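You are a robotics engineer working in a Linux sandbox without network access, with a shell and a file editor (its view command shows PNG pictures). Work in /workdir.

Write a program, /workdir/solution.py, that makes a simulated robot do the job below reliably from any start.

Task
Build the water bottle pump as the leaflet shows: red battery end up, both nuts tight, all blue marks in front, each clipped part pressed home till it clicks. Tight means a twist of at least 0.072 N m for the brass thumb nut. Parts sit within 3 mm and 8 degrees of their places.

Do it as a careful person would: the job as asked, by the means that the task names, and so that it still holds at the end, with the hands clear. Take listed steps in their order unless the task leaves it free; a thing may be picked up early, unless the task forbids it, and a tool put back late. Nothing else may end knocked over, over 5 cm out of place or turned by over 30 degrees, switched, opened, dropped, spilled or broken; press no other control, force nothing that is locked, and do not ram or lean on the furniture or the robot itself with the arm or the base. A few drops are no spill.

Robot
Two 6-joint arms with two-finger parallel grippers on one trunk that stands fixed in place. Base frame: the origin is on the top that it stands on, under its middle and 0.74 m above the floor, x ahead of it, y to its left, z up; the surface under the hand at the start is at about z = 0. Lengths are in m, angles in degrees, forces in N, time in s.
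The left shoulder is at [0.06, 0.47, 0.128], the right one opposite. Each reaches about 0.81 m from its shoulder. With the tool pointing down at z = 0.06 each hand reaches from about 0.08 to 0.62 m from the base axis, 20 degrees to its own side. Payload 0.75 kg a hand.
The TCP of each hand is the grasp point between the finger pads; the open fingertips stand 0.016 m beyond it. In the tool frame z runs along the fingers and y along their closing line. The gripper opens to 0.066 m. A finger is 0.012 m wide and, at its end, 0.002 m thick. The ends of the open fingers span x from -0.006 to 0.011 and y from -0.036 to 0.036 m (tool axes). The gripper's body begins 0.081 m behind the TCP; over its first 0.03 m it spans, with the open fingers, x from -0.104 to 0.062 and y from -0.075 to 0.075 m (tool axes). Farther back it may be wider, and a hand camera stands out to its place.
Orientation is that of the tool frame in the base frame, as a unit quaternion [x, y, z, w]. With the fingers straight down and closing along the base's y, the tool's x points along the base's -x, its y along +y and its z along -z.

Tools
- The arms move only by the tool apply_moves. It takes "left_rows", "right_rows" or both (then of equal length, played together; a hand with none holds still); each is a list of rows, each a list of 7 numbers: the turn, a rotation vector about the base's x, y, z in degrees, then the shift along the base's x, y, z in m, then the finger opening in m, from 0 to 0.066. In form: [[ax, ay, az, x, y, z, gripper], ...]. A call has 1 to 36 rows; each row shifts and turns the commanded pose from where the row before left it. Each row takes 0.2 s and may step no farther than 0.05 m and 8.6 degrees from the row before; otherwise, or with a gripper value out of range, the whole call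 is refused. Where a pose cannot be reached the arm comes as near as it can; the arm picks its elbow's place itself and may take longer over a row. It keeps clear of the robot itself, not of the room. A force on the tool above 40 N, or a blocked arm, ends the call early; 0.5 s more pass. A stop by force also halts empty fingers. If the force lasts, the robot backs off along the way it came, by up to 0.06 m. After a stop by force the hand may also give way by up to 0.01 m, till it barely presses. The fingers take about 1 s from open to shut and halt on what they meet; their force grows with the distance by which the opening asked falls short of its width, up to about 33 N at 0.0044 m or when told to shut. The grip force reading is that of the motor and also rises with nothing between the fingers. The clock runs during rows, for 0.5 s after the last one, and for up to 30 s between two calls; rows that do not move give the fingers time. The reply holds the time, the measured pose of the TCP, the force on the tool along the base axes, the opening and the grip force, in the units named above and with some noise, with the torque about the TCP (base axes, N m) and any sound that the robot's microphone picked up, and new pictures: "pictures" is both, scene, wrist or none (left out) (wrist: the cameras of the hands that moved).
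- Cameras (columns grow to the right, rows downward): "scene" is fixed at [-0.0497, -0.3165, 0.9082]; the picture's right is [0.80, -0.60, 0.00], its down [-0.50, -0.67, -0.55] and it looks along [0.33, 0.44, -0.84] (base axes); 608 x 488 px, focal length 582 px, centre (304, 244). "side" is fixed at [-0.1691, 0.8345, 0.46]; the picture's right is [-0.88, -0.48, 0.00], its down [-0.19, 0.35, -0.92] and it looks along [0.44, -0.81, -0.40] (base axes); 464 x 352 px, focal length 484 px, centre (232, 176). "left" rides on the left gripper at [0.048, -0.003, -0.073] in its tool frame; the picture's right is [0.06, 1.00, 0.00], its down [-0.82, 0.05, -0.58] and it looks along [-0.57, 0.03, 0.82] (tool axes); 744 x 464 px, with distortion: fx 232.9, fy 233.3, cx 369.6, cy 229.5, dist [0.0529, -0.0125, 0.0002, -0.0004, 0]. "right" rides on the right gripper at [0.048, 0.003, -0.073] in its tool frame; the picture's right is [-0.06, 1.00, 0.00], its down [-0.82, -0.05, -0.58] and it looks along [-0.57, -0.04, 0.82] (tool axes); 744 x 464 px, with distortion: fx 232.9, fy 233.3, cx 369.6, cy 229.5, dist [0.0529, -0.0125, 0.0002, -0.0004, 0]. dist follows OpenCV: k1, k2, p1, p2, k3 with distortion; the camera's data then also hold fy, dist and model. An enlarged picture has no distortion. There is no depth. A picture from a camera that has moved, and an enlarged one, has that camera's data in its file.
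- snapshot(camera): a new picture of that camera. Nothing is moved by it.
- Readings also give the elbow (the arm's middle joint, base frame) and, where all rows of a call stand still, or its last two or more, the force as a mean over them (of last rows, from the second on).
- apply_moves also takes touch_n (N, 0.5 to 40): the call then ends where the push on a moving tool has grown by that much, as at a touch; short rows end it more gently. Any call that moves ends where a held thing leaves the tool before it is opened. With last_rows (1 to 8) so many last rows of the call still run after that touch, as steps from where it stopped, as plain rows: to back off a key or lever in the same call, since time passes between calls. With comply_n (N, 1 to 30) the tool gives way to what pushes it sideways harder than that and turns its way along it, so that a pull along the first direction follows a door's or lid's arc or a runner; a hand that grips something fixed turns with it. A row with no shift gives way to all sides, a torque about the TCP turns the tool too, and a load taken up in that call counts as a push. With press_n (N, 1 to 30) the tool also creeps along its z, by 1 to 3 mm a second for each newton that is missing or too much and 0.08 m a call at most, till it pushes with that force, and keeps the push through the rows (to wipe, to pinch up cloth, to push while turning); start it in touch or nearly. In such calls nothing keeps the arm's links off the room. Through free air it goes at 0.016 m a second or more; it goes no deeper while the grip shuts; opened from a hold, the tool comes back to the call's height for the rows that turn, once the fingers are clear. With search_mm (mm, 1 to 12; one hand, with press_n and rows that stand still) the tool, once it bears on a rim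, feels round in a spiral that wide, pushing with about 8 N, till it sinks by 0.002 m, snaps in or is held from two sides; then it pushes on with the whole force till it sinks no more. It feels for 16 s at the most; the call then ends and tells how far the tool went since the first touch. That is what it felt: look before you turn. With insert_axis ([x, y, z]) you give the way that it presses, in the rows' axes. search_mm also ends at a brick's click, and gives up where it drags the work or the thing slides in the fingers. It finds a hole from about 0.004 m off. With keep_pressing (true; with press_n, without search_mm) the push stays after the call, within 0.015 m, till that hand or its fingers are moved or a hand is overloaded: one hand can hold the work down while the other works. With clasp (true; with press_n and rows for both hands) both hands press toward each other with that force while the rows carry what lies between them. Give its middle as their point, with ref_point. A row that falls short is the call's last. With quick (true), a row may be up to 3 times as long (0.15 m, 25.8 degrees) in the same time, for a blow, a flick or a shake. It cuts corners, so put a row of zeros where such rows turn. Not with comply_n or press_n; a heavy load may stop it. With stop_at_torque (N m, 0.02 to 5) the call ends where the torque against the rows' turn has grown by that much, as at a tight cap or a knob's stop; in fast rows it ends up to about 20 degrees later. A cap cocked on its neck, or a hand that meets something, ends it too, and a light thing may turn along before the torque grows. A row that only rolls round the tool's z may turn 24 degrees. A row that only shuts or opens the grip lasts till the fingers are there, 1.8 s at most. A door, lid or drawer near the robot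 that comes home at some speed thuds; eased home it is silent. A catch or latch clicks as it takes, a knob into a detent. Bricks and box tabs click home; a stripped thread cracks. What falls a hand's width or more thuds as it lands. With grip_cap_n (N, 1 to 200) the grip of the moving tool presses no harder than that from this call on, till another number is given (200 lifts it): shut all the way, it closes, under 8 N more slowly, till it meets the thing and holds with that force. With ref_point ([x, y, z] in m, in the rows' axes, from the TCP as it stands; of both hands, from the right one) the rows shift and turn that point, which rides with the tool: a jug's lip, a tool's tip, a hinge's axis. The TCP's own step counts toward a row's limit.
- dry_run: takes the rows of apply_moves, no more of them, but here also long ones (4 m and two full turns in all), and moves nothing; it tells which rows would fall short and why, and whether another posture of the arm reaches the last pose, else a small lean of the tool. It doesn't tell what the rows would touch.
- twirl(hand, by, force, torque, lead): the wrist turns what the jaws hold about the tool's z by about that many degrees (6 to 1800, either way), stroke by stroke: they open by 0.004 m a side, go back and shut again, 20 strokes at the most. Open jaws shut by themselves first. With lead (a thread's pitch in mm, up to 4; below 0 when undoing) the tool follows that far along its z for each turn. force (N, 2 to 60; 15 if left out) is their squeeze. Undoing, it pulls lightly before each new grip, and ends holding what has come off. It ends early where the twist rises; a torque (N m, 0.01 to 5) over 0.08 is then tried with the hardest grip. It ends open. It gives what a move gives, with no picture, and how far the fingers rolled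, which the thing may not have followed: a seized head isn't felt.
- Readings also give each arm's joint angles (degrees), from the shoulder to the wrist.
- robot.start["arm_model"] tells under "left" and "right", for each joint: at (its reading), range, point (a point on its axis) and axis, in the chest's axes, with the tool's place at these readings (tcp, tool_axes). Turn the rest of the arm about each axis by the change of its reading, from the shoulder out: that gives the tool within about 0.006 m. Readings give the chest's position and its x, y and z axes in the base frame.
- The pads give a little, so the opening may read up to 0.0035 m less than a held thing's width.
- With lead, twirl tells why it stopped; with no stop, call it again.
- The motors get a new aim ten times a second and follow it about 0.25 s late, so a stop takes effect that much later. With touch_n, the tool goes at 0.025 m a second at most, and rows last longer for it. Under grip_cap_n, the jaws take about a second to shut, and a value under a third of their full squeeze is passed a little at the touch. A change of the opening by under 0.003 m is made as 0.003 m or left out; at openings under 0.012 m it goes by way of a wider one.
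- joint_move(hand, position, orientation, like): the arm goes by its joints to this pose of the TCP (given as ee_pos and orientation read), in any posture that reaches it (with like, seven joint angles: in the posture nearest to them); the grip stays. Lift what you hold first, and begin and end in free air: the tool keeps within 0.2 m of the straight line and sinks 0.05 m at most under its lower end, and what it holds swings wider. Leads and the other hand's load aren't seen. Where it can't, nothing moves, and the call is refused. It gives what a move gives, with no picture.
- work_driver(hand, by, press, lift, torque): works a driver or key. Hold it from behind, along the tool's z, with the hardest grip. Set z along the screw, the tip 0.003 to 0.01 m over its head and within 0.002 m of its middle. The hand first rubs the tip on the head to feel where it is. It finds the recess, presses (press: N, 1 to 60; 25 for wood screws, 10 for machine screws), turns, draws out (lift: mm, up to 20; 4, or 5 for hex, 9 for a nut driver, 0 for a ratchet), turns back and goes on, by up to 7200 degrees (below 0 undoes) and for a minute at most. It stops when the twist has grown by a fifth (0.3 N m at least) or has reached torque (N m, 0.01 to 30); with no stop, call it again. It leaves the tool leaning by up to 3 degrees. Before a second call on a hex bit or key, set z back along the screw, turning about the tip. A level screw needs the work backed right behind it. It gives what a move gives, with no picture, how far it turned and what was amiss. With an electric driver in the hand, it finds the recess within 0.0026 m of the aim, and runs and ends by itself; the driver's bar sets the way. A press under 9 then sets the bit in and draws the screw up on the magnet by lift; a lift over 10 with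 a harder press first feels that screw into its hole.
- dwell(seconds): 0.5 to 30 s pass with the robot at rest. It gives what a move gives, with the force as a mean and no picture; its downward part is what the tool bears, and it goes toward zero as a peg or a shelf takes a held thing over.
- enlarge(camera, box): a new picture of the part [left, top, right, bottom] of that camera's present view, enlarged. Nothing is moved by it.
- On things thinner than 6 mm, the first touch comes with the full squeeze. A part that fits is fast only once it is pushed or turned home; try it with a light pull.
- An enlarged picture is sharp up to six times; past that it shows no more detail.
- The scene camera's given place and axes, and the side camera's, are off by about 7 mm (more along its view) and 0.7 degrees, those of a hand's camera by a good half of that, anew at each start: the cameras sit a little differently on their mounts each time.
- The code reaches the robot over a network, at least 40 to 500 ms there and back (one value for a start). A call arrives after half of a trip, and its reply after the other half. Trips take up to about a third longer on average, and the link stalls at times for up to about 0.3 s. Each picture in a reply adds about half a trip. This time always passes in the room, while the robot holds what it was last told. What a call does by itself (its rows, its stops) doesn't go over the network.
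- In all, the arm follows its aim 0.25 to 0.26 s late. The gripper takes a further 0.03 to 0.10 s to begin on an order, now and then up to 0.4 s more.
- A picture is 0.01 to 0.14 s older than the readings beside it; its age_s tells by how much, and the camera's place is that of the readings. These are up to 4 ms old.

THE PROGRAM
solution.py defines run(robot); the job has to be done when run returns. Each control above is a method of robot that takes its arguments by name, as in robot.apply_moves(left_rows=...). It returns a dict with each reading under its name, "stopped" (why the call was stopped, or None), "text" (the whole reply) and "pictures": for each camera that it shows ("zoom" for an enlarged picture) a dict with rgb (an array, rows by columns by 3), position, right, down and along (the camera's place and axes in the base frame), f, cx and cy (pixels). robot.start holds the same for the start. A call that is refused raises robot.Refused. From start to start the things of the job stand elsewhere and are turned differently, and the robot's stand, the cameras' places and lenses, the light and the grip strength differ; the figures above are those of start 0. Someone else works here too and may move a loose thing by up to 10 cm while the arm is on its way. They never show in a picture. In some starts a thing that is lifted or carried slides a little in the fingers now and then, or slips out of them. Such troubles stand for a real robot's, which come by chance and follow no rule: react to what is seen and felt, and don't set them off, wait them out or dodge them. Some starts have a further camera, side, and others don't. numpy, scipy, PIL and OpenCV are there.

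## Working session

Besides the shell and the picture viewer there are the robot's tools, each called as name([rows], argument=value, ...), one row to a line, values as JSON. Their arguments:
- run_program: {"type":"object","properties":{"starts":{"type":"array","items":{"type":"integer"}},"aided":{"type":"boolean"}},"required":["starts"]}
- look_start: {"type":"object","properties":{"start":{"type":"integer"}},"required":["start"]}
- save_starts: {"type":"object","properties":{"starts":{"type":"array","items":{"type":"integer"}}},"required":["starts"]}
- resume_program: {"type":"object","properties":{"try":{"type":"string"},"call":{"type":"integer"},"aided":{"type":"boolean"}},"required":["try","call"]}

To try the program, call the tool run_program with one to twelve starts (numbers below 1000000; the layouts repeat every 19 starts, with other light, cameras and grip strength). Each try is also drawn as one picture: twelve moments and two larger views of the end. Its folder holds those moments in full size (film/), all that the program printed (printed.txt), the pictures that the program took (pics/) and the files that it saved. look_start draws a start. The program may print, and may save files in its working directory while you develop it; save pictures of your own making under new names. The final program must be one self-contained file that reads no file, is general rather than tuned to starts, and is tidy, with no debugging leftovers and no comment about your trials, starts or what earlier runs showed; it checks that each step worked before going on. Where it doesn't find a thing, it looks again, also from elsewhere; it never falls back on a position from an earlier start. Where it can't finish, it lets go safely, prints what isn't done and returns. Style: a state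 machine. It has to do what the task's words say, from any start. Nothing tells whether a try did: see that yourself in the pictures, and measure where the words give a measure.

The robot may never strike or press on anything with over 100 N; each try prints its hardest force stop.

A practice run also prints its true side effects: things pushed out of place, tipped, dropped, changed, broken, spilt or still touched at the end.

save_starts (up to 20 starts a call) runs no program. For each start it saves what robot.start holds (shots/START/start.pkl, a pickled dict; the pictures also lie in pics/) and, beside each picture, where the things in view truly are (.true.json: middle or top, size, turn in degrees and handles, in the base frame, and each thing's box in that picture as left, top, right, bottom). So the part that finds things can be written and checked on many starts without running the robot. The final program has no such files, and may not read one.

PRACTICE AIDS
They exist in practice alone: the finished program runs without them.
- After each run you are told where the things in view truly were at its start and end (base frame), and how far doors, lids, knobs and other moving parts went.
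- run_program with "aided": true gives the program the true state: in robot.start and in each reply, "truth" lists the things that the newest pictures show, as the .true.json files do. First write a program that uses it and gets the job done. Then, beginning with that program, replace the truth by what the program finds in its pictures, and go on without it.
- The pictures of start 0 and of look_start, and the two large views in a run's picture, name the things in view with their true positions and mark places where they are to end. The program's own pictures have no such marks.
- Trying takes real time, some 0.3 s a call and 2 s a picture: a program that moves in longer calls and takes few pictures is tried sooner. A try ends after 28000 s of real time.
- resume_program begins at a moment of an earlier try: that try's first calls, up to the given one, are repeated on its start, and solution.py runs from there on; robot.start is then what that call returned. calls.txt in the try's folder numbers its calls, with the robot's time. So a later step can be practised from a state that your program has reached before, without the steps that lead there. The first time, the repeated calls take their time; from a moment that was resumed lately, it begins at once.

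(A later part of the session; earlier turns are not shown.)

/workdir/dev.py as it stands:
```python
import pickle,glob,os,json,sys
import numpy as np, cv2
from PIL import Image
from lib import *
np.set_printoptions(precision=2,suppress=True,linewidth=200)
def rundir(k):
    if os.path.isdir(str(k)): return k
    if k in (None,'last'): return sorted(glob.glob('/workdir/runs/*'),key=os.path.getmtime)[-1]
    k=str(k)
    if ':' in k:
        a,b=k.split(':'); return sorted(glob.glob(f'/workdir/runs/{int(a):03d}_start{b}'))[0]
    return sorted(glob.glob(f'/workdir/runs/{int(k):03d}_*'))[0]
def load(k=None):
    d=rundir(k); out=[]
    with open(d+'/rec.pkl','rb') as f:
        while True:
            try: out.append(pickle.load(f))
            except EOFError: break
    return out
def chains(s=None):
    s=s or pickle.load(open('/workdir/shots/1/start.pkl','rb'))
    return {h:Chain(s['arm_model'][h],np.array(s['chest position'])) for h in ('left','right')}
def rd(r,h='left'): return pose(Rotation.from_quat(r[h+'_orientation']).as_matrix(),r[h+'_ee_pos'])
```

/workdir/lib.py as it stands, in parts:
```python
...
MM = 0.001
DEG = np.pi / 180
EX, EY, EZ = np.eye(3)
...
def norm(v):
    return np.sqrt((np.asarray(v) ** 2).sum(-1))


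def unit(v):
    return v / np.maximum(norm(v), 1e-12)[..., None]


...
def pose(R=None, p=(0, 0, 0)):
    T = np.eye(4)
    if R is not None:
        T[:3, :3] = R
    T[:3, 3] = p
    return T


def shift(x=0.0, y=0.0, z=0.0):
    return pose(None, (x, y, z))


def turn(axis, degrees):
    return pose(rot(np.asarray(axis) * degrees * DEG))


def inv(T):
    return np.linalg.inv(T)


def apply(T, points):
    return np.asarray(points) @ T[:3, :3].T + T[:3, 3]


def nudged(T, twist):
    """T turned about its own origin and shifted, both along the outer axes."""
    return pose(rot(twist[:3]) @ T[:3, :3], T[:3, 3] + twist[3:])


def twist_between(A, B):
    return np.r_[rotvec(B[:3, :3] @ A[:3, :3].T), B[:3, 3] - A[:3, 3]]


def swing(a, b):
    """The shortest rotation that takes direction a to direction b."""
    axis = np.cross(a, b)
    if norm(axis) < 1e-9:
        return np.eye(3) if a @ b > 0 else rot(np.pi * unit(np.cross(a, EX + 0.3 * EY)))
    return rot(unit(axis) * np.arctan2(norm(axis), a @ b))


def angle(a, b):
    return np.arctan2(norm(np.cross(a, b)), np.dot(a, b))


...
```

View /workdir/v/a.png

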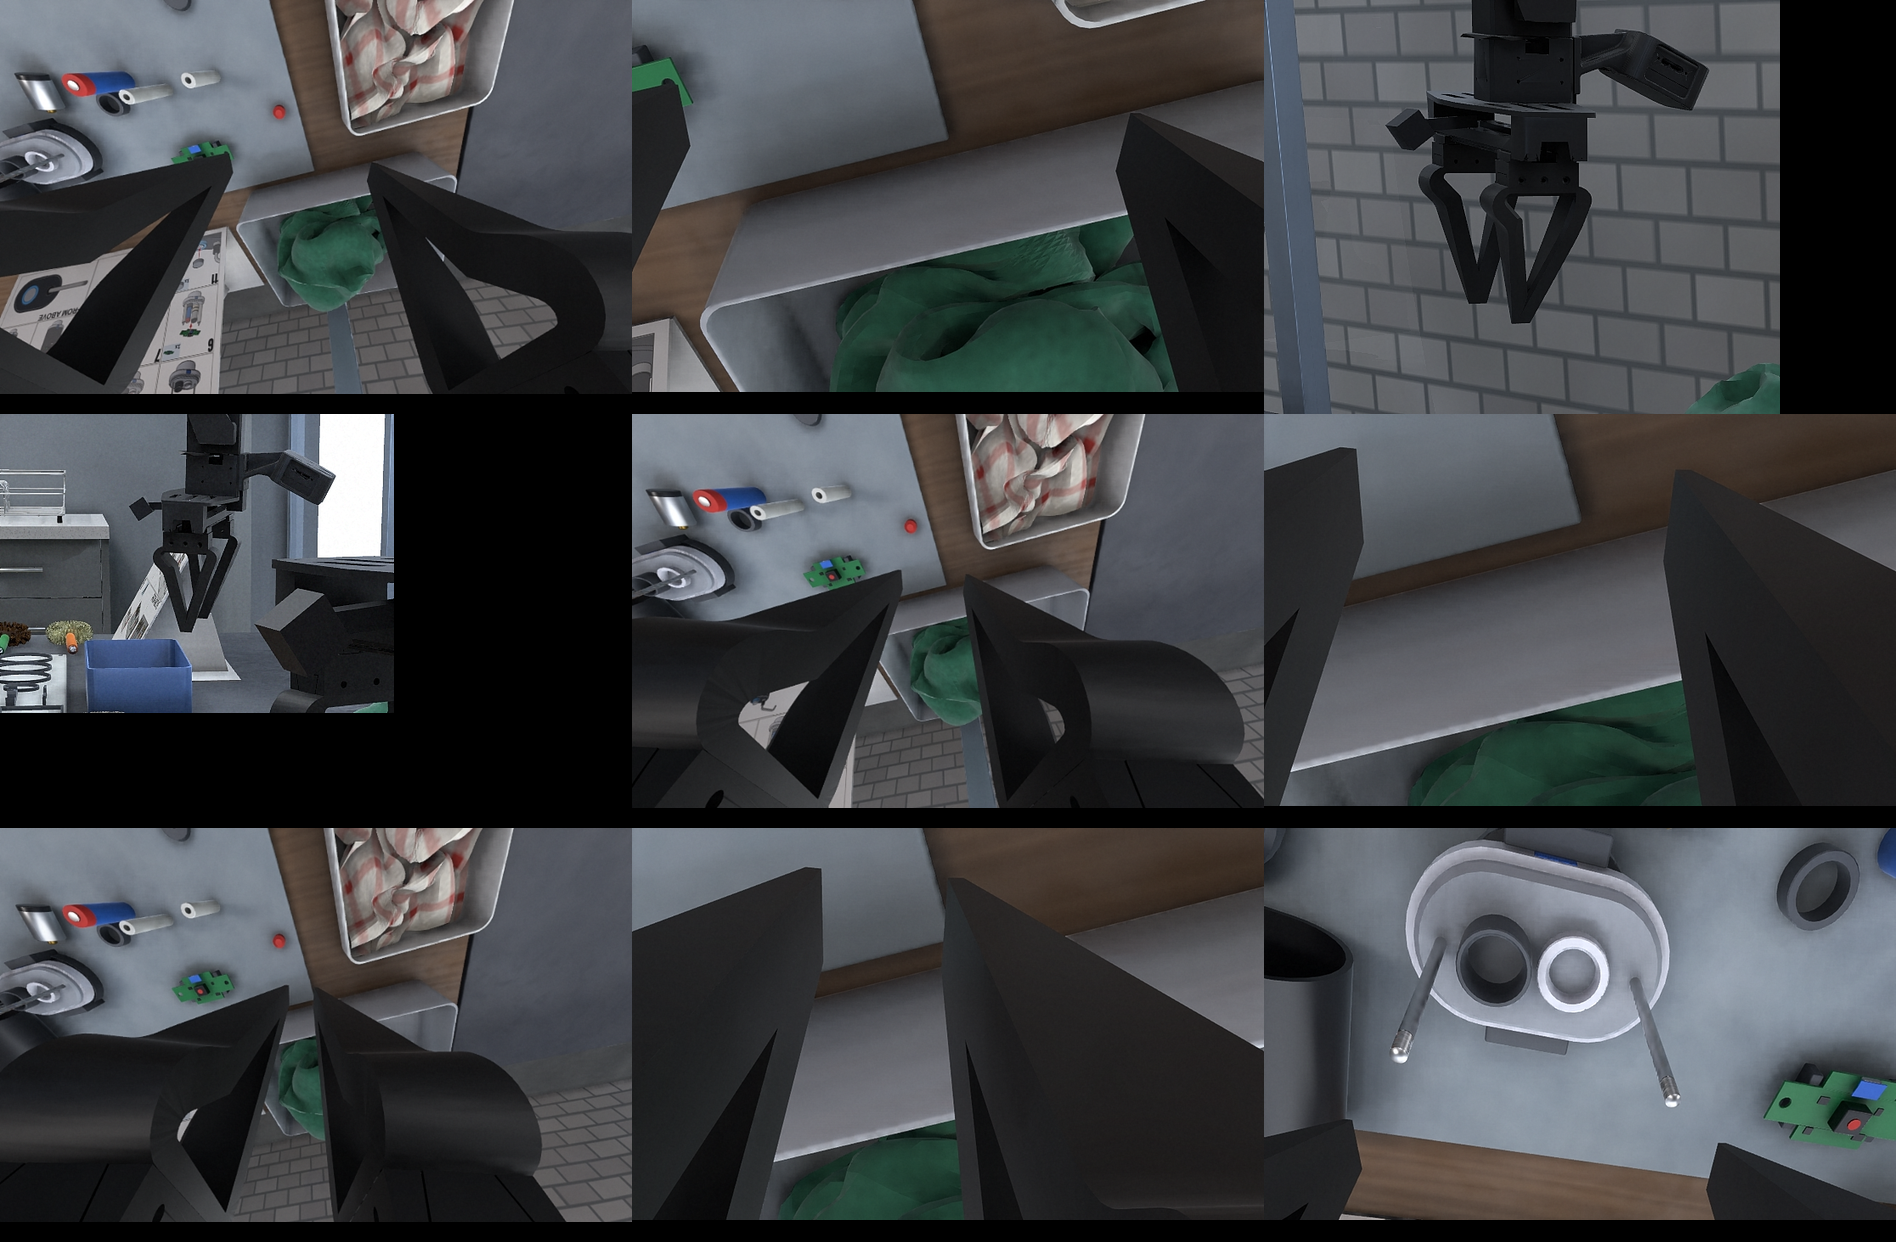

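```bash
cd /workdir; cat > src/b_shapes.py <<'E'


# ---------------------------------------------------------------------------
# Shapes: they give the edges to look for and the distances to keep
# ---------------------------------------------------------------------------

CORE = -999.0


def spaced(length, step):
    """Fractions that divide a length into pieces of about one step."""
    count = max(1, round(length / step))
    return (np.arange(count) + 0.5) / count


class Solid:
    """A profile of (radius, height) corners in mm, swept round a rectangle of half sizes `half`.

    The profile runs anticlockwise; the radius CORE fills the middle.  `paint` names the colour of
    all faces, or of each face in turn."""

    def __init__(self, profile, paint, half=(0, 0), at=(0, 0, 0), step=1.0, rims=True):
        self.corners = np.array([complex(*corner) for corner in profile]) * MM
        self.half, self.step = np.array(half) * MM, step * MM
        self.at = at if np.shape(at) == (4, 4) else pose(None, np.array(at) * MM)
        self.back = inv(self.at)
        sides = np.roll(self.corners, -1) - self.corners
        self.lengths = np.abs(sides)
        self.ways = sides / self.lengths
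        self.normals = -1j * self.ways
        self.real = self.corners.real > 0.5 * CORE * MM
        self.paint = np.resize(paint.split(), len(profile))
        extent = self.half + self.corners.real.max()
        self.box = apply(self.at, list(itertools.product(
            (-extent[0], extent[0]), (-extent[1], extent[1]), (self.corners.imag.min(), self.corners.imag.max()))))
        self.hubs = self.half * np.array([[1, 1], [-1, 1], [-1, -1], [1, -1]])
        self.rims = np.concatenate([self.rim(i) for i in np.flatnonzero(self.real)], axis=1)
        if not rims:
            self.rims = self.rims[:, :0]

    def loop(self, corner, step):
        """Points round the solid at one place of the profile, with their level outward directions."""
        feet, outward = [], []
        for k in range(4):
            if corner.real > 0:
                turns = (k + spaced(corner.real * np.pi / 2, step)) * np.pi / 2
                feet.append(np.tile(self.hubs[k], (len(turns), 1)))
                outward.append(turns)
            side = self.hubs[(k + 1) % 4] - self.hubs[k]
            if norm(side) > 0:
                inset = max(0.0, -corner.real)
                along = inset + spaced(norm(side) - 2 * inset, step) * (norm(side) - 2 * inset)
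                feet.append(self.hubs[k] + np.outer(along, unit(side)))
                outward.append(np.full(len(along), (k + 1) * np.pi / 2))
        feet, turns = np.vstack(feet), np.concatenate(outward)
        outward = np.column_stack([np.cos(turns), np.sin(turns), 0 * turns])
        return np.column_stack([feet, np.full(len(feet), corner.imag)]) + corner.real * outward, outward

    def rim(self, i):
        """Points, tangents and the two faces' normals along the edge at corner i."""
        points, outward = self.loop(self.corners[i], self.step)
        faces = [n.real * outward + n.imag * EZ for n in (self.normals[i - 1], self.normals[i])]
        return np.array([points, np.cross(EZ, outward), *faces])

    def outline(self, eye):
        """The same along the lines where a curved face turns away from the eye."""
        lines = []
        for i in np.flatnonzero(self.real & np.roll(self.real, -1) & (self.normals.real > 0.2)):
            if self.lengths[i] < 0.9 * self.step:
                continue
            start, n = self.corners[i], self.normals[i]
            along = start + spaced(self.lengths[i], self.step) * self.lengths[i] * self.ways[i]
            for k, hub in enumerate(self.hubs):
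                if start.real == 0:
                    pairs = [(k * np.pi / 2, (k + 1) * np.pi / 2)]
                else:
                    sight = complex(*(eye[:2] - hub))
                    cosine = (start.real - n.imag * (eye[2] - start.imag) / n.real) / (abs(sight) + 1e-9)
                    turns = np.angle(sight) + np.array([-1, 1]) * np.arccos(np.clip(cosine, -1, 1))
                    pairs = [(t, t) for t in turns if abs(cosine) < 1 and int(t // (np.pi / 2)) % 4 == k]
                for pair in pairs:
                    out = [np.array([np.cos(t), np.sin(t), 0]) for t in pair]
                    points = np.r_[hub, 0] + np.outer(along.real, out[0]) + np.outer(along.imag, EZ)
                    rest = [self.ways[i].real * out[0] + self.ways[i].imag * EZ]
                    rest += [n.real * o + n.imag * EZ for o in out]
                    lines.append(np.array([points, *(np.broadcast_to(v, points.shape) for v in rest)]))
        return lines

    def edges(self, eye):
        """Points, tangents and outward directions of the edges that face the eye."""
        eye = apply(self.back, eye)
        points, tangents, first, second = np.concatenate([self.rims, *self.outline(eye)], axis=1)
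        sight = unit(eye - points)
        facing = np.maximum((sight * first).sum(1), (sight * second).sum(1)) > -1e-6
        R = self.at[:3, :3]
        return np.array([apply(self.at, points), tangents @ R.T, unit(first + second) @ R.T])[:, facing]

    def skin(self, step):
        """Points spread over the faces, with their normals and paints."""
        inner = -self.half.min()
        for i in np.flatnonzero(self.real | np.roll(self.real, -1)):
            start, end = (complex(max(c.real, inner), c.imag) for c in np.roll(self.corners, -i)[:2])
            if abs(end - start) > 1.4 * MM:
                for t in spaced(abs(end - start), step):
                    points, outward = self.loop(start + t * (end - start), step)
                    normals = self.normals[i].real * outward + self.normals[i].imag * EZ
                    yield apply(self.at, points), normals @ self.at[:3, :3].T, np.full(len(points), self.paint[i])

    def distance(self, points):
        points = apply(self.back, points)
        x, y = np.abs(points[:, 0]) - self.half[0], np.abs(points[:, 1]) - self.half[1]
        radius = np.hypot(np.maximum(x, 0), np.maximum(y, 0)) + np.minimum(np.maximum(x, y), 0)
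        local = ((radius + 1j * points[:, 2])[:, None] - self.corners) * self.ways.conj()
        gaps = np.abs(local - np.clip(local.real, 0, self.lengths))
        nearest = np.arange(len(points)), gaps.argmin(1)
        return np.where(local.imag[nearest] > 1e-9, -1, 1) * gaps[nearest]


def block(size, at, paint, step=1.0):
    """A box of `size` whose underside has its middle at `at`, in mm."""
    return Solid([(CORE, 0), (0, 0), (0, size[2]), (CORE, size[2])], paint, (size[0] / 2, size[1] / 2), at, step)


def filled(profile, paint, **options):
    return Solid([(CORE, profile[0][1]), *profile, (CORE, profile[-1][1])], paint, **options)


def bar(start, end, radius, paint, rims=False):
    start, end = np.array(start, float), np.array(end, float)
    at = pose(swing(EZ, unit(end - start)), start * MM)
    return filled([(radius, 0), (radius, norm(end - start))], paint, at=at, rims=rims)


class Shape:
    def __init__(self, *solids):
        self.solids = solids
        box = np.vstack([solid.box for solid in solids])
        self.low, self.high = box.min(0), box.max(0)
        self.middle, self.radius = (self.low + self.high) / 2, norm(self.high - self.low) / 2
        skin = [patch for solid in solids for patch in solid.skin(max(2.5 * MM, self.radius / 14))]
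        self.points, self.normals, self.paints = (np.concatenate(column) for column in zip(*skin))
        self.hull = np.vstack([self.points, *(apply(solid.at, solid.rims[0, ::3]) for solid in solids)])

    def edges(self, eye):
        return np.concatenate([solid.edges(eye) for solid in self.solids], axis=1)

    def distance(self, points, far=0.02):
        """Signed distance; beyond `far` it is only a lower bound."""
        gaps = norm(np.maximum(np.maximum(self.low - points, points - self.high), 0))
        near = gaps < far
        if near.any():
            gaps[near] = np.min([solid.distance(points[near]) for solid in self.solids], axis=0)
        return gaps

    def hides(self, points, eye):
        """Which points cannot be seen from the eye because of this shape."""
        rays = unit(eye - points) + 1e-12
        crossings = np.array([self.low - points, self.high - points]) / rays
        travelled = np.maximum(crossings.min(0).max(1), 0.0) + 0.1 * MM
        end = np.minimum(crossings.max(0).min(1), norm(eye - points))
        hidden = np.zeros(len(points), bool)
        live = np.flatnonzero(travelled < end)
        for k in range(24):
            if len(live) == 0:
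                break
            gaps = self.distance(points[live] + travelled[live, None] * rays[live])
            hidden[live] = gaps < 0
            travelled[live] += gaps + (0.4 + 0.12 * k) * MM
            live = live[(gaps >= 0) & (travelled[live] < end[live])]
        return hidden


@dataclass(eq=False)
class Body:
    shape: Shape
    T: np.ndarray

    @property
    def middle(self):
        return apply(self.T, self.shape.middle)

    def distance(self, points, far=0.02):
        return self.shape.distance((points - self.T[:3, 3]) @ self.T[:3, :3], far)

    def hides(self, points, eye):
        back = inv(self.T)
        return self.shape.hides(apply(back, points), apply(back, eye))
E
cat > src/d_vision.py <<'E'


# ---------------------------------------------------------------------------
# Vision: shapes are fitted to the edges in pictures
# ---------------------------------------------------------------------------

def camera_pose(picture):
    axes = np.column_stack([picture["right"], picture["down"], picture["along"]])
    return pose(Rotation.from_matrix(axes).as_matrix(), picture["position"])


def sample(image, pixels):
    """Bilinear samples at pixels given as column + i row; zero outside the image."""
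    flat = np.asarray(pixels, np.complex64).ravel()
    padded = np.resize(flat, (-(-len(flat) // 256), 256))
    values = cv2.remap(image, padded.view(np.float32).reshape(-1, 256, 2), None, cv2.INTER_LINEAR)
    return values.reshape(padded.size, -1)[:len(flat)].reshape(np.shape(pixels) + image.shape[2:])


def response(field_, pixels, normals):
    """How strongly an edge field shows an edge across the given normals."""
    values, doubled = sample(field_, pixels), normals * normals
    return values[..., 0] * doubled.real + values[..., 1] * doubled.imag


class View:
    """A picture without distortion, the pose T of its camera and its field of colour edges.

    Pixels are complex numbers.  The field holds each edge's strength at twice its angle."""

    def __init__(self, picture, T, masks=()):
        self.rgb, self.T, self.f = picture["rgb"], T, picture["f"]
        self.centre = complex(picture["cx"], picture["cy"]) - (0.5 + 0.5j)
        self.clear = np.ones(self.rgb.shape[:2], np.float32)
        self.clear[:3], self.clear[-3:], self.clear[:, :3], self.clear[:, -3:] = 0, 0, 0, 0
        for corners in masks:
            pixels = self.project(corners)
            outline = np.clip(np.column_stack([pixels.real, pixels.imag]), -3e4, 3e4).astype(np.int32)
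            cv2.fillConvexPoly(self.clear, cv2.convexHull(outline), 0)
        tones = cv2.GaussianBlur(np.sqrt(self.rgb.astype(np.float32) + 12), (0, 0), 0.9)
        gx, gy = cv2.Scharr(tones, -1, 1, 0, scale=1 / 32), cv2.Scharr(tones, -1, 0, 1, scale=1 / 32)
        total = np.ones((1, 3), np.float32)
        self.field = cv2.merge([cv2.transform(gx * gx - gy * gy, total), cv2.transform(2 * gx * gy, total)])
        strength = cv2.magnitude(self.field[..., 0], self.field[..., 1])
        self.noise = 8 * np.median(strength[::5, ::5]) + 0.004
        self.levels = {0: self.field * (self.clear / (strength + 2 * self.noise))[..., None]}

    @property
    def eye(self):
        return self.T[:3, 3]

    def blurred(self, sigma):
        sigma = round(sigma)
        if sigma not in self.levels:
            self.levels[sigma] = cv2.GaussianBlur(self.levels[0], (0, 0), sigma) * np.float32(np.hypot(1, sigma / 2))
        return self.levels[sigma]

    def local(self, points):
        return (points - self.eye) @ self.T[:3, :3]

    def project(self, points):
        local = self.local(points)
        return self.centre + self.f * (local[..., 0] + 1j * local[..., 1]) / np.maximum(local[..., 2], 0.004)

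    def scale(self, points):
        """Pixels per metre at the points."""
        return self.f / np.maximum(self.local(points)[..., 2], 0.004)

    def trace(self, points, tangents):
        """Pixels of edge points and the unit normals of the edges in the picture."""
        pixels = self.project(points)
        along = self.project(points + 0.1 * MM * tangents) - pixels
        return pixels, 1j * along / (np.abs(along) + 1e-12)

    def shows(self, points):
        return sample(self.clear, self.project(points)) > 0.99

    def nearest_edges(self, pixels, normals, spread):
        """For each point the offset along its normal of the likeliest edge, and that edge's clarity."""
        reach = int(2.5 * np.max(spread)) + 2
        offsets = np.arange(-reach, reach + 1.0)
        line = pixels[:, None] + offsets * normals[:, None]
        strength = np.sqrt(np.maximum(response(self.field, line, normals[:, None]), 0))
        left, middle, right = strength[:, :-2], strength[:, 1:-1], strength[:, 2:]
        clarity = (middle >= left) * (middle > right) * middle ** 2 / (middle ** 2 + self.noise)
        merit = clarity * middle ** 0.25 * np.exp(-0.5 * (offsets[1:-1] / spread[:, None]) ** 2)
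        best = np.arange(len(pixels)), merit.argmax(1)
        curve = np.maximum(2 * middle[best] - left[best] - right[best], 1e-9)
        return offsets[1:-1][best[1]] + np.clip(0.5 * (right[best] - left[best]) / curve, -1, 1), clarity[best]


def unhidden(view, points, outward, bodies):
    keep = np.ones(len(points), bool)
    for body in bodies:
        keep[keep] = ~body.hides((points + 0.25 * MM * outward)[keep], view.eye)
    return keep


def visible_edges(view, bodies, others=(), most=500, border=60):
    """Points and tangents of the bodies' edges that the view should show."""
    found = []
    for body in bodies:
        points, tangents, outward = body.shape.edges(apply(inv(body.T), view.eye))
        found.append([apply(body.T, points), tangents @ body.T[:3, :3].T, outward @ body.T[:3, :3].T])
    edges = np.concatenate(found, axis=1)
    pixels, (height, width) = view.project(edges[0]), view.clear.shape
    inside = (np.abs(pixels.real - width / 2) < width / 2 + border) & (np.abs(pixels.imag - height / 2) < height / 2 + border)
    across = norm(np.cross(edges[1], unit(edges[0] - view.eye)))
    edges = edges[:, inside & (across > np.arange(len(across)) * 0.618 % 1)]
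    if edges.shape[1] > 2 * most:
        edges = edges[:, np.linspace(0, edges.shape[1] - 1, 2 * most).astype(int)]
    return edges[:2, unhidden(view, edges[0], edges[2], [*bodies, *others])]


def spread_of(turns, shifts, axes=np.eye(3), lever=np.zeros(3)):
    """Covariance of a twist from deviations (degrees, mm) along `axes`, turning about a point at -lever."""
    basis = np.zeros((6, 6))
    basis[:3, :3] = axes * turns * DEG
    basis[3:, 3:] = axes * shifts * MM
    basis[3:, :3] = np.cross(basis[:3, :3].T, lever).T
    return basis @ basis.T


@dataclass
class Fit:
    T: np.ndarray
    score: float
    count: int
    spread: np.ndarray


def refine(sights, start, prior, spread, widths=(1.2, 0.8, 0.5, 0.3, 0.2, 0.15, 0.15)):
    """Robust least squares for the pose of edges; sights are (view, points, tangents) in the edges' frame."""
    T, stiffness = start, inv(spread)
    result = Fit(T, 0.0, 0, spread)
    for width in widths:
        H, g = stiffness.copy(), stiffness @ twist_between(T, prior)
        agreement = []
        for view, points, tangents in sights:
            if len(points) == 0:
                continue
            points, tangents = apply(T, points), tangents @ T[:3, :3].T
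            shown = view.shows(points)
            if not shown.any():
                continue
            points = points[shown]
            pixels, normals = view.trace(points, tangents[shown])
            scale = view.scale(points)
            search = np.clip(width * MM * scale, 0.8 + 1.5 * width, 14)
            offsets, clarity = view.nearest_edges(pixels, normals, search)
            radial = -((pixels - view.centre) * normals.conj()).real / view.f
            pull = scale[:, None] * np.column_stack([normals.real, normals.imag, radial]) @ view.T[:3, :3].T
            J = np.hstack([np.cross(points - T[:3, 3], pull), pull])
            weights = clarity / (1 + (offsets / search) ** 2) ** 2 / (1 + (0.25 * MM * scale) ** 2)
            H += J.T @ (weights[:, None] * J)
            g += J.T @ (weights * offsets)
            agreement.append(clarity * np.exp(-0.5 * offsets ** 2 / (0.6 + (0.1 * MM * scale) ** 2)))
        if not agreement:
            return Fit(T, 0.0, 0, spread)
        T = nudged(T, np.linalg.solve(H, g))
        agreement = np.concatenate(agreement)
        result = Fit(T, agreement.sum() / (len(agreement) + 8), len(agreement), inv(H))
    return result


def best_shifts(view, points, tangents, reach, count):
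    """The shifts across the line of sight, up to `reach`, that lay edges best onto the picture."""
    thin = max(1, len(points) // 160)
    points, tangents = points[::thin], tangents[::thin]
    pixels, normals = view.trace(points, tangents)
    scale = np.median(view.scale(points))
    pitch = max(1.5, reach * scale / 14)
    steps = np.arange(-14, 15) * pitch
    steps = steps[np.abs(steps) <= reach * scale + pitch]
    grid = steps + 1j * steps[:, None]
    scores = response(view.blurred(0.6 * pitch), pixels + grid[..., None], normals).mean(-1).astype(np.float32)
    peaks = scores == cv2.dilate(scores, np.ones((3, 3)))
    order = np.argsort(-scores[peaks])[:count]
    good = order[scores[peaks][order] >= 0.6 * scores.max()]
    return [view.T[:3, :2] @ [move.real, move.imag] / scale for move in grid[peaks][good]]


def fit_bodies(views, bodies, frame, spread, reach, others=(), tries=3):
    """Fit the pose of a frame that carries the bodies; they may lie `reach` off in the first view."""
    edges = [visible_edges(view, bodies, others) for view in views]
    back = inv(frame)
    sights = [(view, apply(back, e[0]), e[1] @ frame[:3, :3]) for view, e in zip(views, edges)]
    moves = [np.zeros(3)]
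    if reach > 0 and edges[0].shape[1] > 8:
        moves = best_shifts(views[0], *edges[0], reach, tries) or moves
    return max((refine(sights, shift(*move) @ frame, frame, spread) for move in moves), key=lambda fit: fit.score)
E
cat > src/c_parts.py <<'E'


# ---------------------------------------------------------------------------
# The kit's parts, in mm, each upright as it sits in the pump with its front toward -x
# ---------------------------------------------------------------------------

OVAL = (0, 18)
BASE = Shape(
    filled([(28.5, 22), (28.5, 30), (26.2, 30), (26.2, 33.5), (23.7, 36)], "pale", half=OVAL, step=2),
    Solid([(8, 36), (11.5, 36), (11.5, 41), (9, 41), (8, 40)], "pale", at=(0, 13, 0)),
    Solid([(9.8, 36), (12, 36), (12, 50), (10.8, 50), (9.8, 49)], "dark", at=(0, -13, 0)),
    *(filled([(2, 36), (2, 116)], "steel", at=(0, y, 0), rims=False) for y in (-32, 32)))
VALVE = Shape(filled([(7.5, 0), (7.5, 11), (3, 16)], "red"))
BATTERY = Shape(filled([(9, 0), (9, 53), (9, 64)], "blue blue red red red"), filled([(4, 64), (4, 65)], "steel"))
HEAD = Shape(Solid([(8, 0), (13, 0), (13, 9.5), (13, 12.5), (13, 21.5), (12.5, 22), (5, 22), (5, 12), (8, 12)],
                   "cream cream dark cream cream cream cream cream cream"))
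MOTOR = Shape(filled([(4, 0), (4, 7)], "brass"), filled([(12, 7), (12, 35), (12, 39)], "steel steel dark dark dark"))
SPACER = Shape(Solid([(2.6, 0), (6, 0), (6, 66.5), (5.5, 67), (2.6, 67)], "white"))
NUT = Shape(Solid([(2.3, 0), (7.3, 0), (7.3, 9.3), (6.7, 10), (2.3, 10)], "brass"))
RING = Shape(Solid([(9, 0), (15, 0), (15, 7.5), (14.5, 8), (9, 8)], "sky"))
KEY = Shape(filled([(3.5, 0), (3.5, 7)], "steel"), filled([(12, 7), (12, 14)], "steel"))
SHELL = Shape(Solid([(26.5, 0), (28.5, 0), (28.5, 94), (26.5, 94)], "black", half=OVAL, step=2))
LID = Shape(
    filled([(24, 0), (26, 2), (26, 6), (28.5, 6), (28.5, 17), (26.5, 19)], "dark", half=OVAL, step=2),
    Solid([(4, 19), (8, 19), (8, 26.5), (7.5, 27), (4, 27)], "white", at=(0, -15, 0)),
    Solid([(4, 19), (7, 19), (7, 26), (5.5, 26), (4, 24.5)], "steel", at=(0, 26, 0)))
SPOUT = Shape(
    filled([(2.5, 0), (3.5, 1.5), (3.5, 8)], "steel"), filled([(7.5, 8), (7.5, 25)], "black"),
    bar((0, 0, 25), (0, 0, 40), 3.5, "steel"), bar((0, 0, 40), (0, 9, 49), 3.5, "steel"),
    bar((0, 9, 49), (0, 62, 49), 3.5, "steel"), bar((0, 62, 49), (0, 70, 42), 3.5, "steel"),
    bar((0, 70, 42), (0, 70, 27), 3.5, "steel"))
CIRCUIT = Shape(
    block((22, 80, 1.6), (0, 0, 0), "green"), block((40, 44, 1.6), (0, 0, 0), "green"),
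    block((14, 14, 9), (0, 0, 1.6), "black"), block((8, 12, 0.6), (-16, 0, 4.6), "blue"),
    filled([(3, 10.6), (3, 11)], "red"),
    *(Solid([(3, 0), (3.01, 0), (3.01, 1.6), (3, 1.6)], "green", at=(0, y, 0)) for y in (-32, 32)))
BOARD = Shape(
    block((270, 620, 9), (0, 0, 0), "board", step=6),
    Solid([(10, 9), (13, 9), (13, 21), (10, 21)], "dark", at=(-15, 100, 0), step=2))
E
cat src/*.py > lib.py
cat >> dev.py <<'E'
def loadp(k=None):
    """records with lazily loaded pictures: p['file']"""
    d=rundir(k);R=load(k)
    import collections
    G=collections.defaultdict(dict)
    for f in glob.glob(d+'/pics/*.png'):
        n,c=os.path.basename(f)[:-4].split('_',1);G[int(n)][c]=f
    ns=iter(sorted(G))
    for n,kw,r in R:
        if r['pictures']:
            g=G[next(ns,None)]
            for c,p in r['pictures'].items(): p['file']=g.get(c)
    return R
def pic(p):
    return dict(p,rgb=np.array(Image.open(p['file']).convert('RGB')))
def draw(view,bodies,others=(),crop=True,size=460,col=(255,255,0),pad=25):
    E=visible_edges(view,bodies,others,most=3000)
    px=view.project(E[0]);px=px[view.shows(E[0])] if len(px) else px;H,W=view.clear.shape
    l,t,r,b=0,0,W,H
    if crop and len(px):
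        l,r=int(max(0,px.real.min()-pad)),int(min(W,px.real.max()+pad));t,b=int(max(0,px.imag.min()-pad)),int(min(H,px.imag.max()+pad))
    s=size/max(r-l,b-t)
    im=(255*(view.rgb[t:b,l:r]/255.)**0.7).astype(np.uint8)
    im=cv2.resize(im,None,fx=s,fy=s,interpolation=cv2.INTER_CUBIC if s>1 else cv2.INTER_AREA)
    for p in px:
        x,y=int((p.real+.5-l)*s),int((p.imag+.5-t)*s)
        if 0<=x<im.shape[1] and 0<=y<im.shape[0]: im[y:y+1+(size>500),x:x+2]=col
    return im
def tile(ims,out,cols=4):
    w=max(i.shape[1] for i in ims);rows=[ims[i:i+cols] for i in range(0,len(ims),cols)]
    hs=[max(i.shape[0] for i in r) for r in rows]
    W=np.zeros((sum(hs),w*min(cols,len(ims)),3),np.uint8);y=0
    for r,h in zip(rows,hs):
        for k,i in enumerate(r): W[y:y+i.shape[0],k*w:k*w+i.shape[1]]=i
        y+=h
    Image.fromarray(W).save(out)
E
cat > t1.py <<'E'
from dev import *
import time
ims=[]
for run in ('5:5','5:1'):
    R=loadp(run);B=Body(BASE,shift(.345,.085,.009))
    idx=[i for i,(n,kw,r) in enumerate(R) if n=='snapshot']
    for i in [idx[0]+1,idx[1]+1,15,21]:
        p=R[i][2]['pictures']['zoom'];t=time.time();v=View(pic(p),camera_pose(p))
        t1=time.time()
        f=fit_bodies([v],[B],B.T,spread_of(2,8,lever=B.T[:3,3]-v.eye),0.03)
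        f=fit_bodies([v],[Body(BASE,f.T)],f.T,spread_of(2,8,lever=B.T[:3,3]-v.eye),0)
        print(i,f.score,f.count,twist_between(B.T,f.T)/([DEG]*3+[MM]*3),t1-t,time.time()-t1)
        ims.append(draw(v,[Body(BASE,f.T)]))
tile(ims,'v/a.png')
E
python3 t1.py
```

```text
128 0.0 0 [0. 0. 0. 0. 0. 0.] 0.03245711326599121 0.0046274662017822266
142 0.5973967057065562 539 [ 0.85  0.28  0.17 -2.96  1.84  4.8 ] 0.009531974792480469 0.03173661231994629
15 0.30098638415958345 814 [ -0.31  -0.7    0.9   -3.38 -18.48  -8.51] 0.02101588249206543 0.036173343658447266
21 0.3645161125988851 801 [  0.37  -0.27  -0.62  -1.36 -11.31  -2.82] 0.019372940063476562 0.03751325607299805
128 0.3071374014892044 724 [  0.54   0.58  -0.65 -15.92   2.62   0.9 ] 0.016775131225585938 0.036704301834106445
142 0.3881624901318099 65 [-0.12 -0.43 -0.45 -5.22 -4.6   0.87] 0.00942540168762207 0.028059720993041992
15 0.4036479025905383 838 [ 2.57 -0.87  0.44  9.68  8.58  3.99] 0.01992201805114746 0.03647327423095703
21 0.33454596374871237 812 [ 2.27 -0.9   0.81  3.04  8.28  3.06] 0.02051377296447754 0.03702139854431152
```

View /workdir/v/a.png

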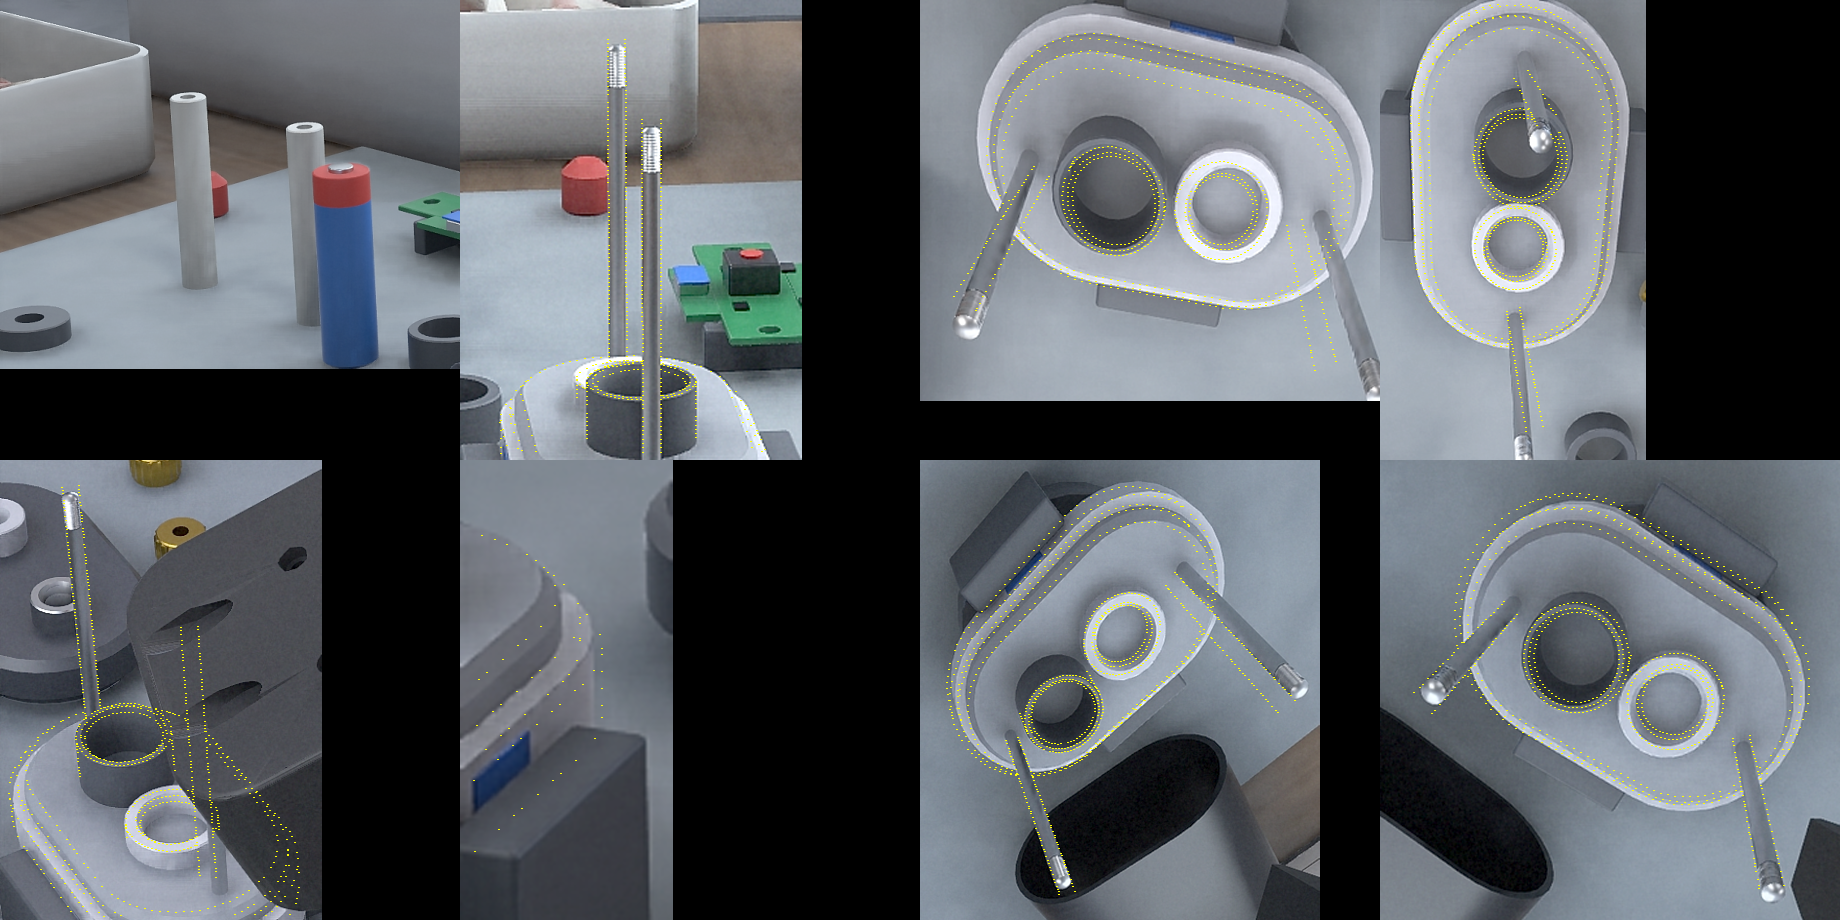

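```bash
cd /workdir; python3 - <<'E'
s=open('src/d_vision.py').read()
i=s.index('def best_shifts')
s=s[:i]+'''def best_shifts(view, points, tangents, reach):
    """Scores and shifts across the line of sight, up to `reach`, that lay edges well onto the picture."""
    thin = max(1, len(points) // 130)
    points, tangents = points[::thin], tangents[::thin]
    pixels, normals = view.trace(points, tangents)
    scale = np.median(view.scale(points))
    pitch = max(1.5, reach * scale / 14)
    steps = np.arange(-14, 15) * pitch
    steps = steps[np.abs(steps) <= reach * scale + pitch]
    grid = steps + 1j * steps[:, None]
    scores = response(view.blurred(0.6 * pitch), pixels + grid[..., None], normals).mean(-1).astype(np.float32)
    peaks = (scores == cv2.dilate(scores, np.ones((3, 3)))) & (scores > 0.6 * scores.max())
    return [(score, view.T[:3, :2] @ [move.real, move.imag] / scale) for score, move in zip(scores[peaks], grid[peaks])]


def scattered(spread, count):
    """Twists drawn from a covariance, the first of them zero."""
    draws = np.random.default_rng(count).normal(size=(count, 6))
    draws[0] = 0
    return draws @ np.linalg.cholesky(spread).T


def fit_bodies(views, bodies, frame, spread, reach, others=(), tries=3, guesses=1):
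    """Fit the pose of a frame that carries the bodies; they may lie `reach` off in the first view."""
    def sights_at(T):
        moved, back = [Body(body.shape, T @ inv(frame) @ body.T) for body in bodies], inv(T)
        edges = [visible_edges(view, moved, others) for view in views]
        return [(view, apply(back, e[0]), e[1] @ T[:3, :3]) for view, e in zip(views, edges)]

    sights = sights_at(frame)
    view, points, tangents = sights[0]
    starts = []
    if reach > 0 and len(points) > 8:
        middle = points.mean(0)
        ray = unit(apply(frame, middle) - view.eye)
        for twist in scattered(spread, guesses):
            T = nudged(frame, twist)
            aside = apply(frame, middle) - apply(T, middle)
            T = shift(*(aside - ray * (aside @ ray))) @ T
            starts += [(score, shift(*move) @ T)
                       for score, move in best_shifts(view, apply(T, points), tangents @ T[:3, :3].T, reach)]
    starts = [T for _, T in sorted(starts, key=lambda start: -start[0])[:tries]] or [frame]
    best = max((refine(sights, T, frame, spread) for T in starts), key=lambda fit: fit.score)
    return refine(sights_at(best.T), best.T, frame, spread, widths=(0.6, 0.3, 0.2, 0.15, 0.15))
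'''
s=s.replace("widths=(1.2, 0.8, 0.5, 0.3, 0.2, 0.15, 0.15)","widths=(1.5, 1.2, 0.8, 0.5, 0.3, 0.2)")
open('src/d_vision.py','w').write(s)
E
cat src/*.py > lib.py
cat > bundle.py <<'E'
from dev import *
from scipy.spatial import cKDTree
class Params(dict):
    def __call__(s,k,v): return s.setdefault(k,float(v))
def rows(view,T,shape,pert,eps,others=(),width=0.3):
    """returns Jpose,Jparam,offsets,weights"""
    b=Body(shape,T);pts,tan=visible_edges(view,[b],others,most=700)
    k=view.shows(pts) if len(pts) else np.zeros(0,bool);pts,tan=pts[k],tan[k]
    if len(pts)<10: return None
    px,n=view.trace(pts,tan);sc=view.scale(pts);search=np.clip(width*MM*sc,1.1,14)
    off,cl=view.nearest_edges(px,n,search)
    radial=-((px-view.centre)*n.conj()).real/view.f
    pull=sc[:,None]*np.column_stack([n.real,n.imag,radial])@view.T[:3,:3].T
    J=np.hstack([np.cross(pts-T[:3,3],pull),pull])
    w=cl/(1+(off/search)**2)**2/(1+(0.25*MM*sc)**2)
    loc=apply(inv(T),pts);eye=apply(inv(T),view.eye);K=[]
    for sh in pert:
        E=sh.edges(eye)[0];d,i=cKDTree(E).query(loc);D=(E[i]-loc)/eps;D[d>4*eps*MM]=0
        K.append(((D@T[:3,:3].T)*pull).sum(1))
    return J,np.array(K).T,off,w
def bundle(make,groups,iters=6,P=None,widths=(1,.7,.5,.3,.2,.15,.15,.15,.15,.15,.15,.15),minscore=0.3):
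    """groups: list of dict(views,T,prior,spread,others)"""
    P=P if P is not None else Params();shape=make(P);keys=list(P);eps=1e-3
    for it in range(iters):
        shape=make(P);pert=[]
        for k in keys:
            Q=Params(P);Q[k]+=eps;pert.append(make(Q))
        H=np.eye(len(keys))*3.;g=np.zeros(len(keys));sc=[];back=[]
        for G in groups:
            sights=[]
            for v in G['views']:
                e=visible_edges(v,[Body(shape,G['T'])],G.get('others',()));sights.append((v,apply(inv(G['T']),e[0]),e[1]@G['T'][:3,:3]))
            f=refine(sights,G['T'],G['prior'],G['spread'],widths=(widths[it],)*3);G['T']=f.T;G['score']=f.score;sc.append(f.score)
            if f.score<minscore: continue
            r=[x for x in (rows(v,f.T,shape,pert,eps,G.get('others',()),widths[it]) for v in G['views']) if x]
            if not r: continue
            J,K,o,w=(np.concatenate(c) for c in zip(*r))
            A=inv(J.T@(w[:,None]*J)+inv(G['spread']));B=J.T@(w[:,None]*K);gj=J.T@(w*o)+inv(G['spread'])@twist_between(f.T,G['prior'])
            H+=K.T@(w[:,None]*K)-B.T@A@B;g+=K.T@(w*o)-B.T@A@gj;back.append((G,A,B,gj))
        d=np.linalg.solve(H,g)
        for G,A,B,gj in back: G['T']=nudged(G['T'],A@(gj-B@d))
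        for k,x in zip(keys,d): P[k]+=x
        print(it,'score',np.percentile(sc,[10,50,90]),'step',np.abs(d).max().round(3))
    print(' '.join(f'{k}={P[k]:.2f}' for k in keys))
    return P
E
cat > t1.py <<'E'
from bundle import *
def make(P):
    return Shape(
    filled([(P('rf',28.4),P('z0',22)),(P('rf',0),P('z1',30)),(P('rl',26.2),P('z1',0)),(P('rl',0),P('z2',33.5)),(P('rt',23.7),36)],'pale',half=(0,P('a',18)),step=2),
    Solid([(P('si',8),36),(P('so',11.5),36),(P('so',0),P('sh',41)),(P('sc',9),P('sh',0)),(P('si',0),P('sd',40))],'pale',at=(0,P('sy',12),0)),
    Solid([(P('bi',9.8),36),(P('bo',12),36),(P('bo',0),P('bh',50)),(P('bc',10.8),P('bh',0)),(P('bi',0),P('bd',49))],'dark',at=(0,P('by',-14),0)),
    *(filled([(P('rr',1.9),36),(P('rr',0),107)],'steel',at=(0,y,0),rims=False) for y in (-34,34)),
    *(filled([(P('rs',2),107),(P('rs',0),115)],'steel',at=(0,y,0),rims=False) for y in (-34,34)))
P=Params();sh=make(P);G=[]
for run,y in (('5:5',.085),('5:1',.085),('5:4',.035)):
    R=loadp(run);T0=shift(.345,y,.009)
    for i,(n,kw,r) in enumerate(R[:127]):
        if n=='enlarge' and kw['camera'] in('left','right') and len(R[i-1][1].get(kw['camera']+'_rows',[]))>1 and i%3<2:
            p=r['pictures']['zoom'];v=View(pic(p),camera_pose(p));S=spread_of(2,8,lever=T0[:3,3]-v.eye)
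            f=fit_bodies([v],[Body(sh,T0)],T0,S,0.03,tries=6,guesses=20);v.levels={0:v.levels[0]}
            if f.score>0.35: G.append(dict(views=[v],T=f.T,prior=T0,spread=S,score=f.score))
print(len(G),np.sort([g['score'] for g in G])[::5])
P=bundle(make,G,8,P)
sh=make(P)
tile([draw(g['views'][0],[Body(sh,g['T'])],size=600) for g in G[::len(G)//5]][:6],'v/a.png',3)
E
time python3 t1.py
```

```text
86 [0.35 0.36 0.37 0.38 0.39 0.4  0.4  0.4  0.41 0.42 0.43 0.43 0.44 0.45 0.46 0.47 0.48 0.51]
0 score [0.35 0.39 0.45] step 0.442
1 score [0.38 0.44 0.49] step 0.263
2 score [0.4  0.49 0.54] step 0.172
3 score [0.4  0.52 0.57] step 0.169
4 score [0.4  0.53 0.59] step 0.202
5 score [0.4  0.56 0.61] step 0.244
6 score [0.41 0.58 0.64] step 0.222
7 score [0.4  0.62 0.68] step 0.249
rf=28.54 z0=20.70 z1=29.68 rl=25.58 z2=33.88 rt=23.35 a=18.02 si=8.12 so=12.33 sh=41.86 sc=9.31 sd=39.64 sy=11.17 bi=10.56 bo=11.91 bh=50.05 bc=10.63 bd=50.09 by=-15.19 rr=1.94 rs=1.99
real	1m5.247s
user	1m5.284s
sys	0m1.222s
```

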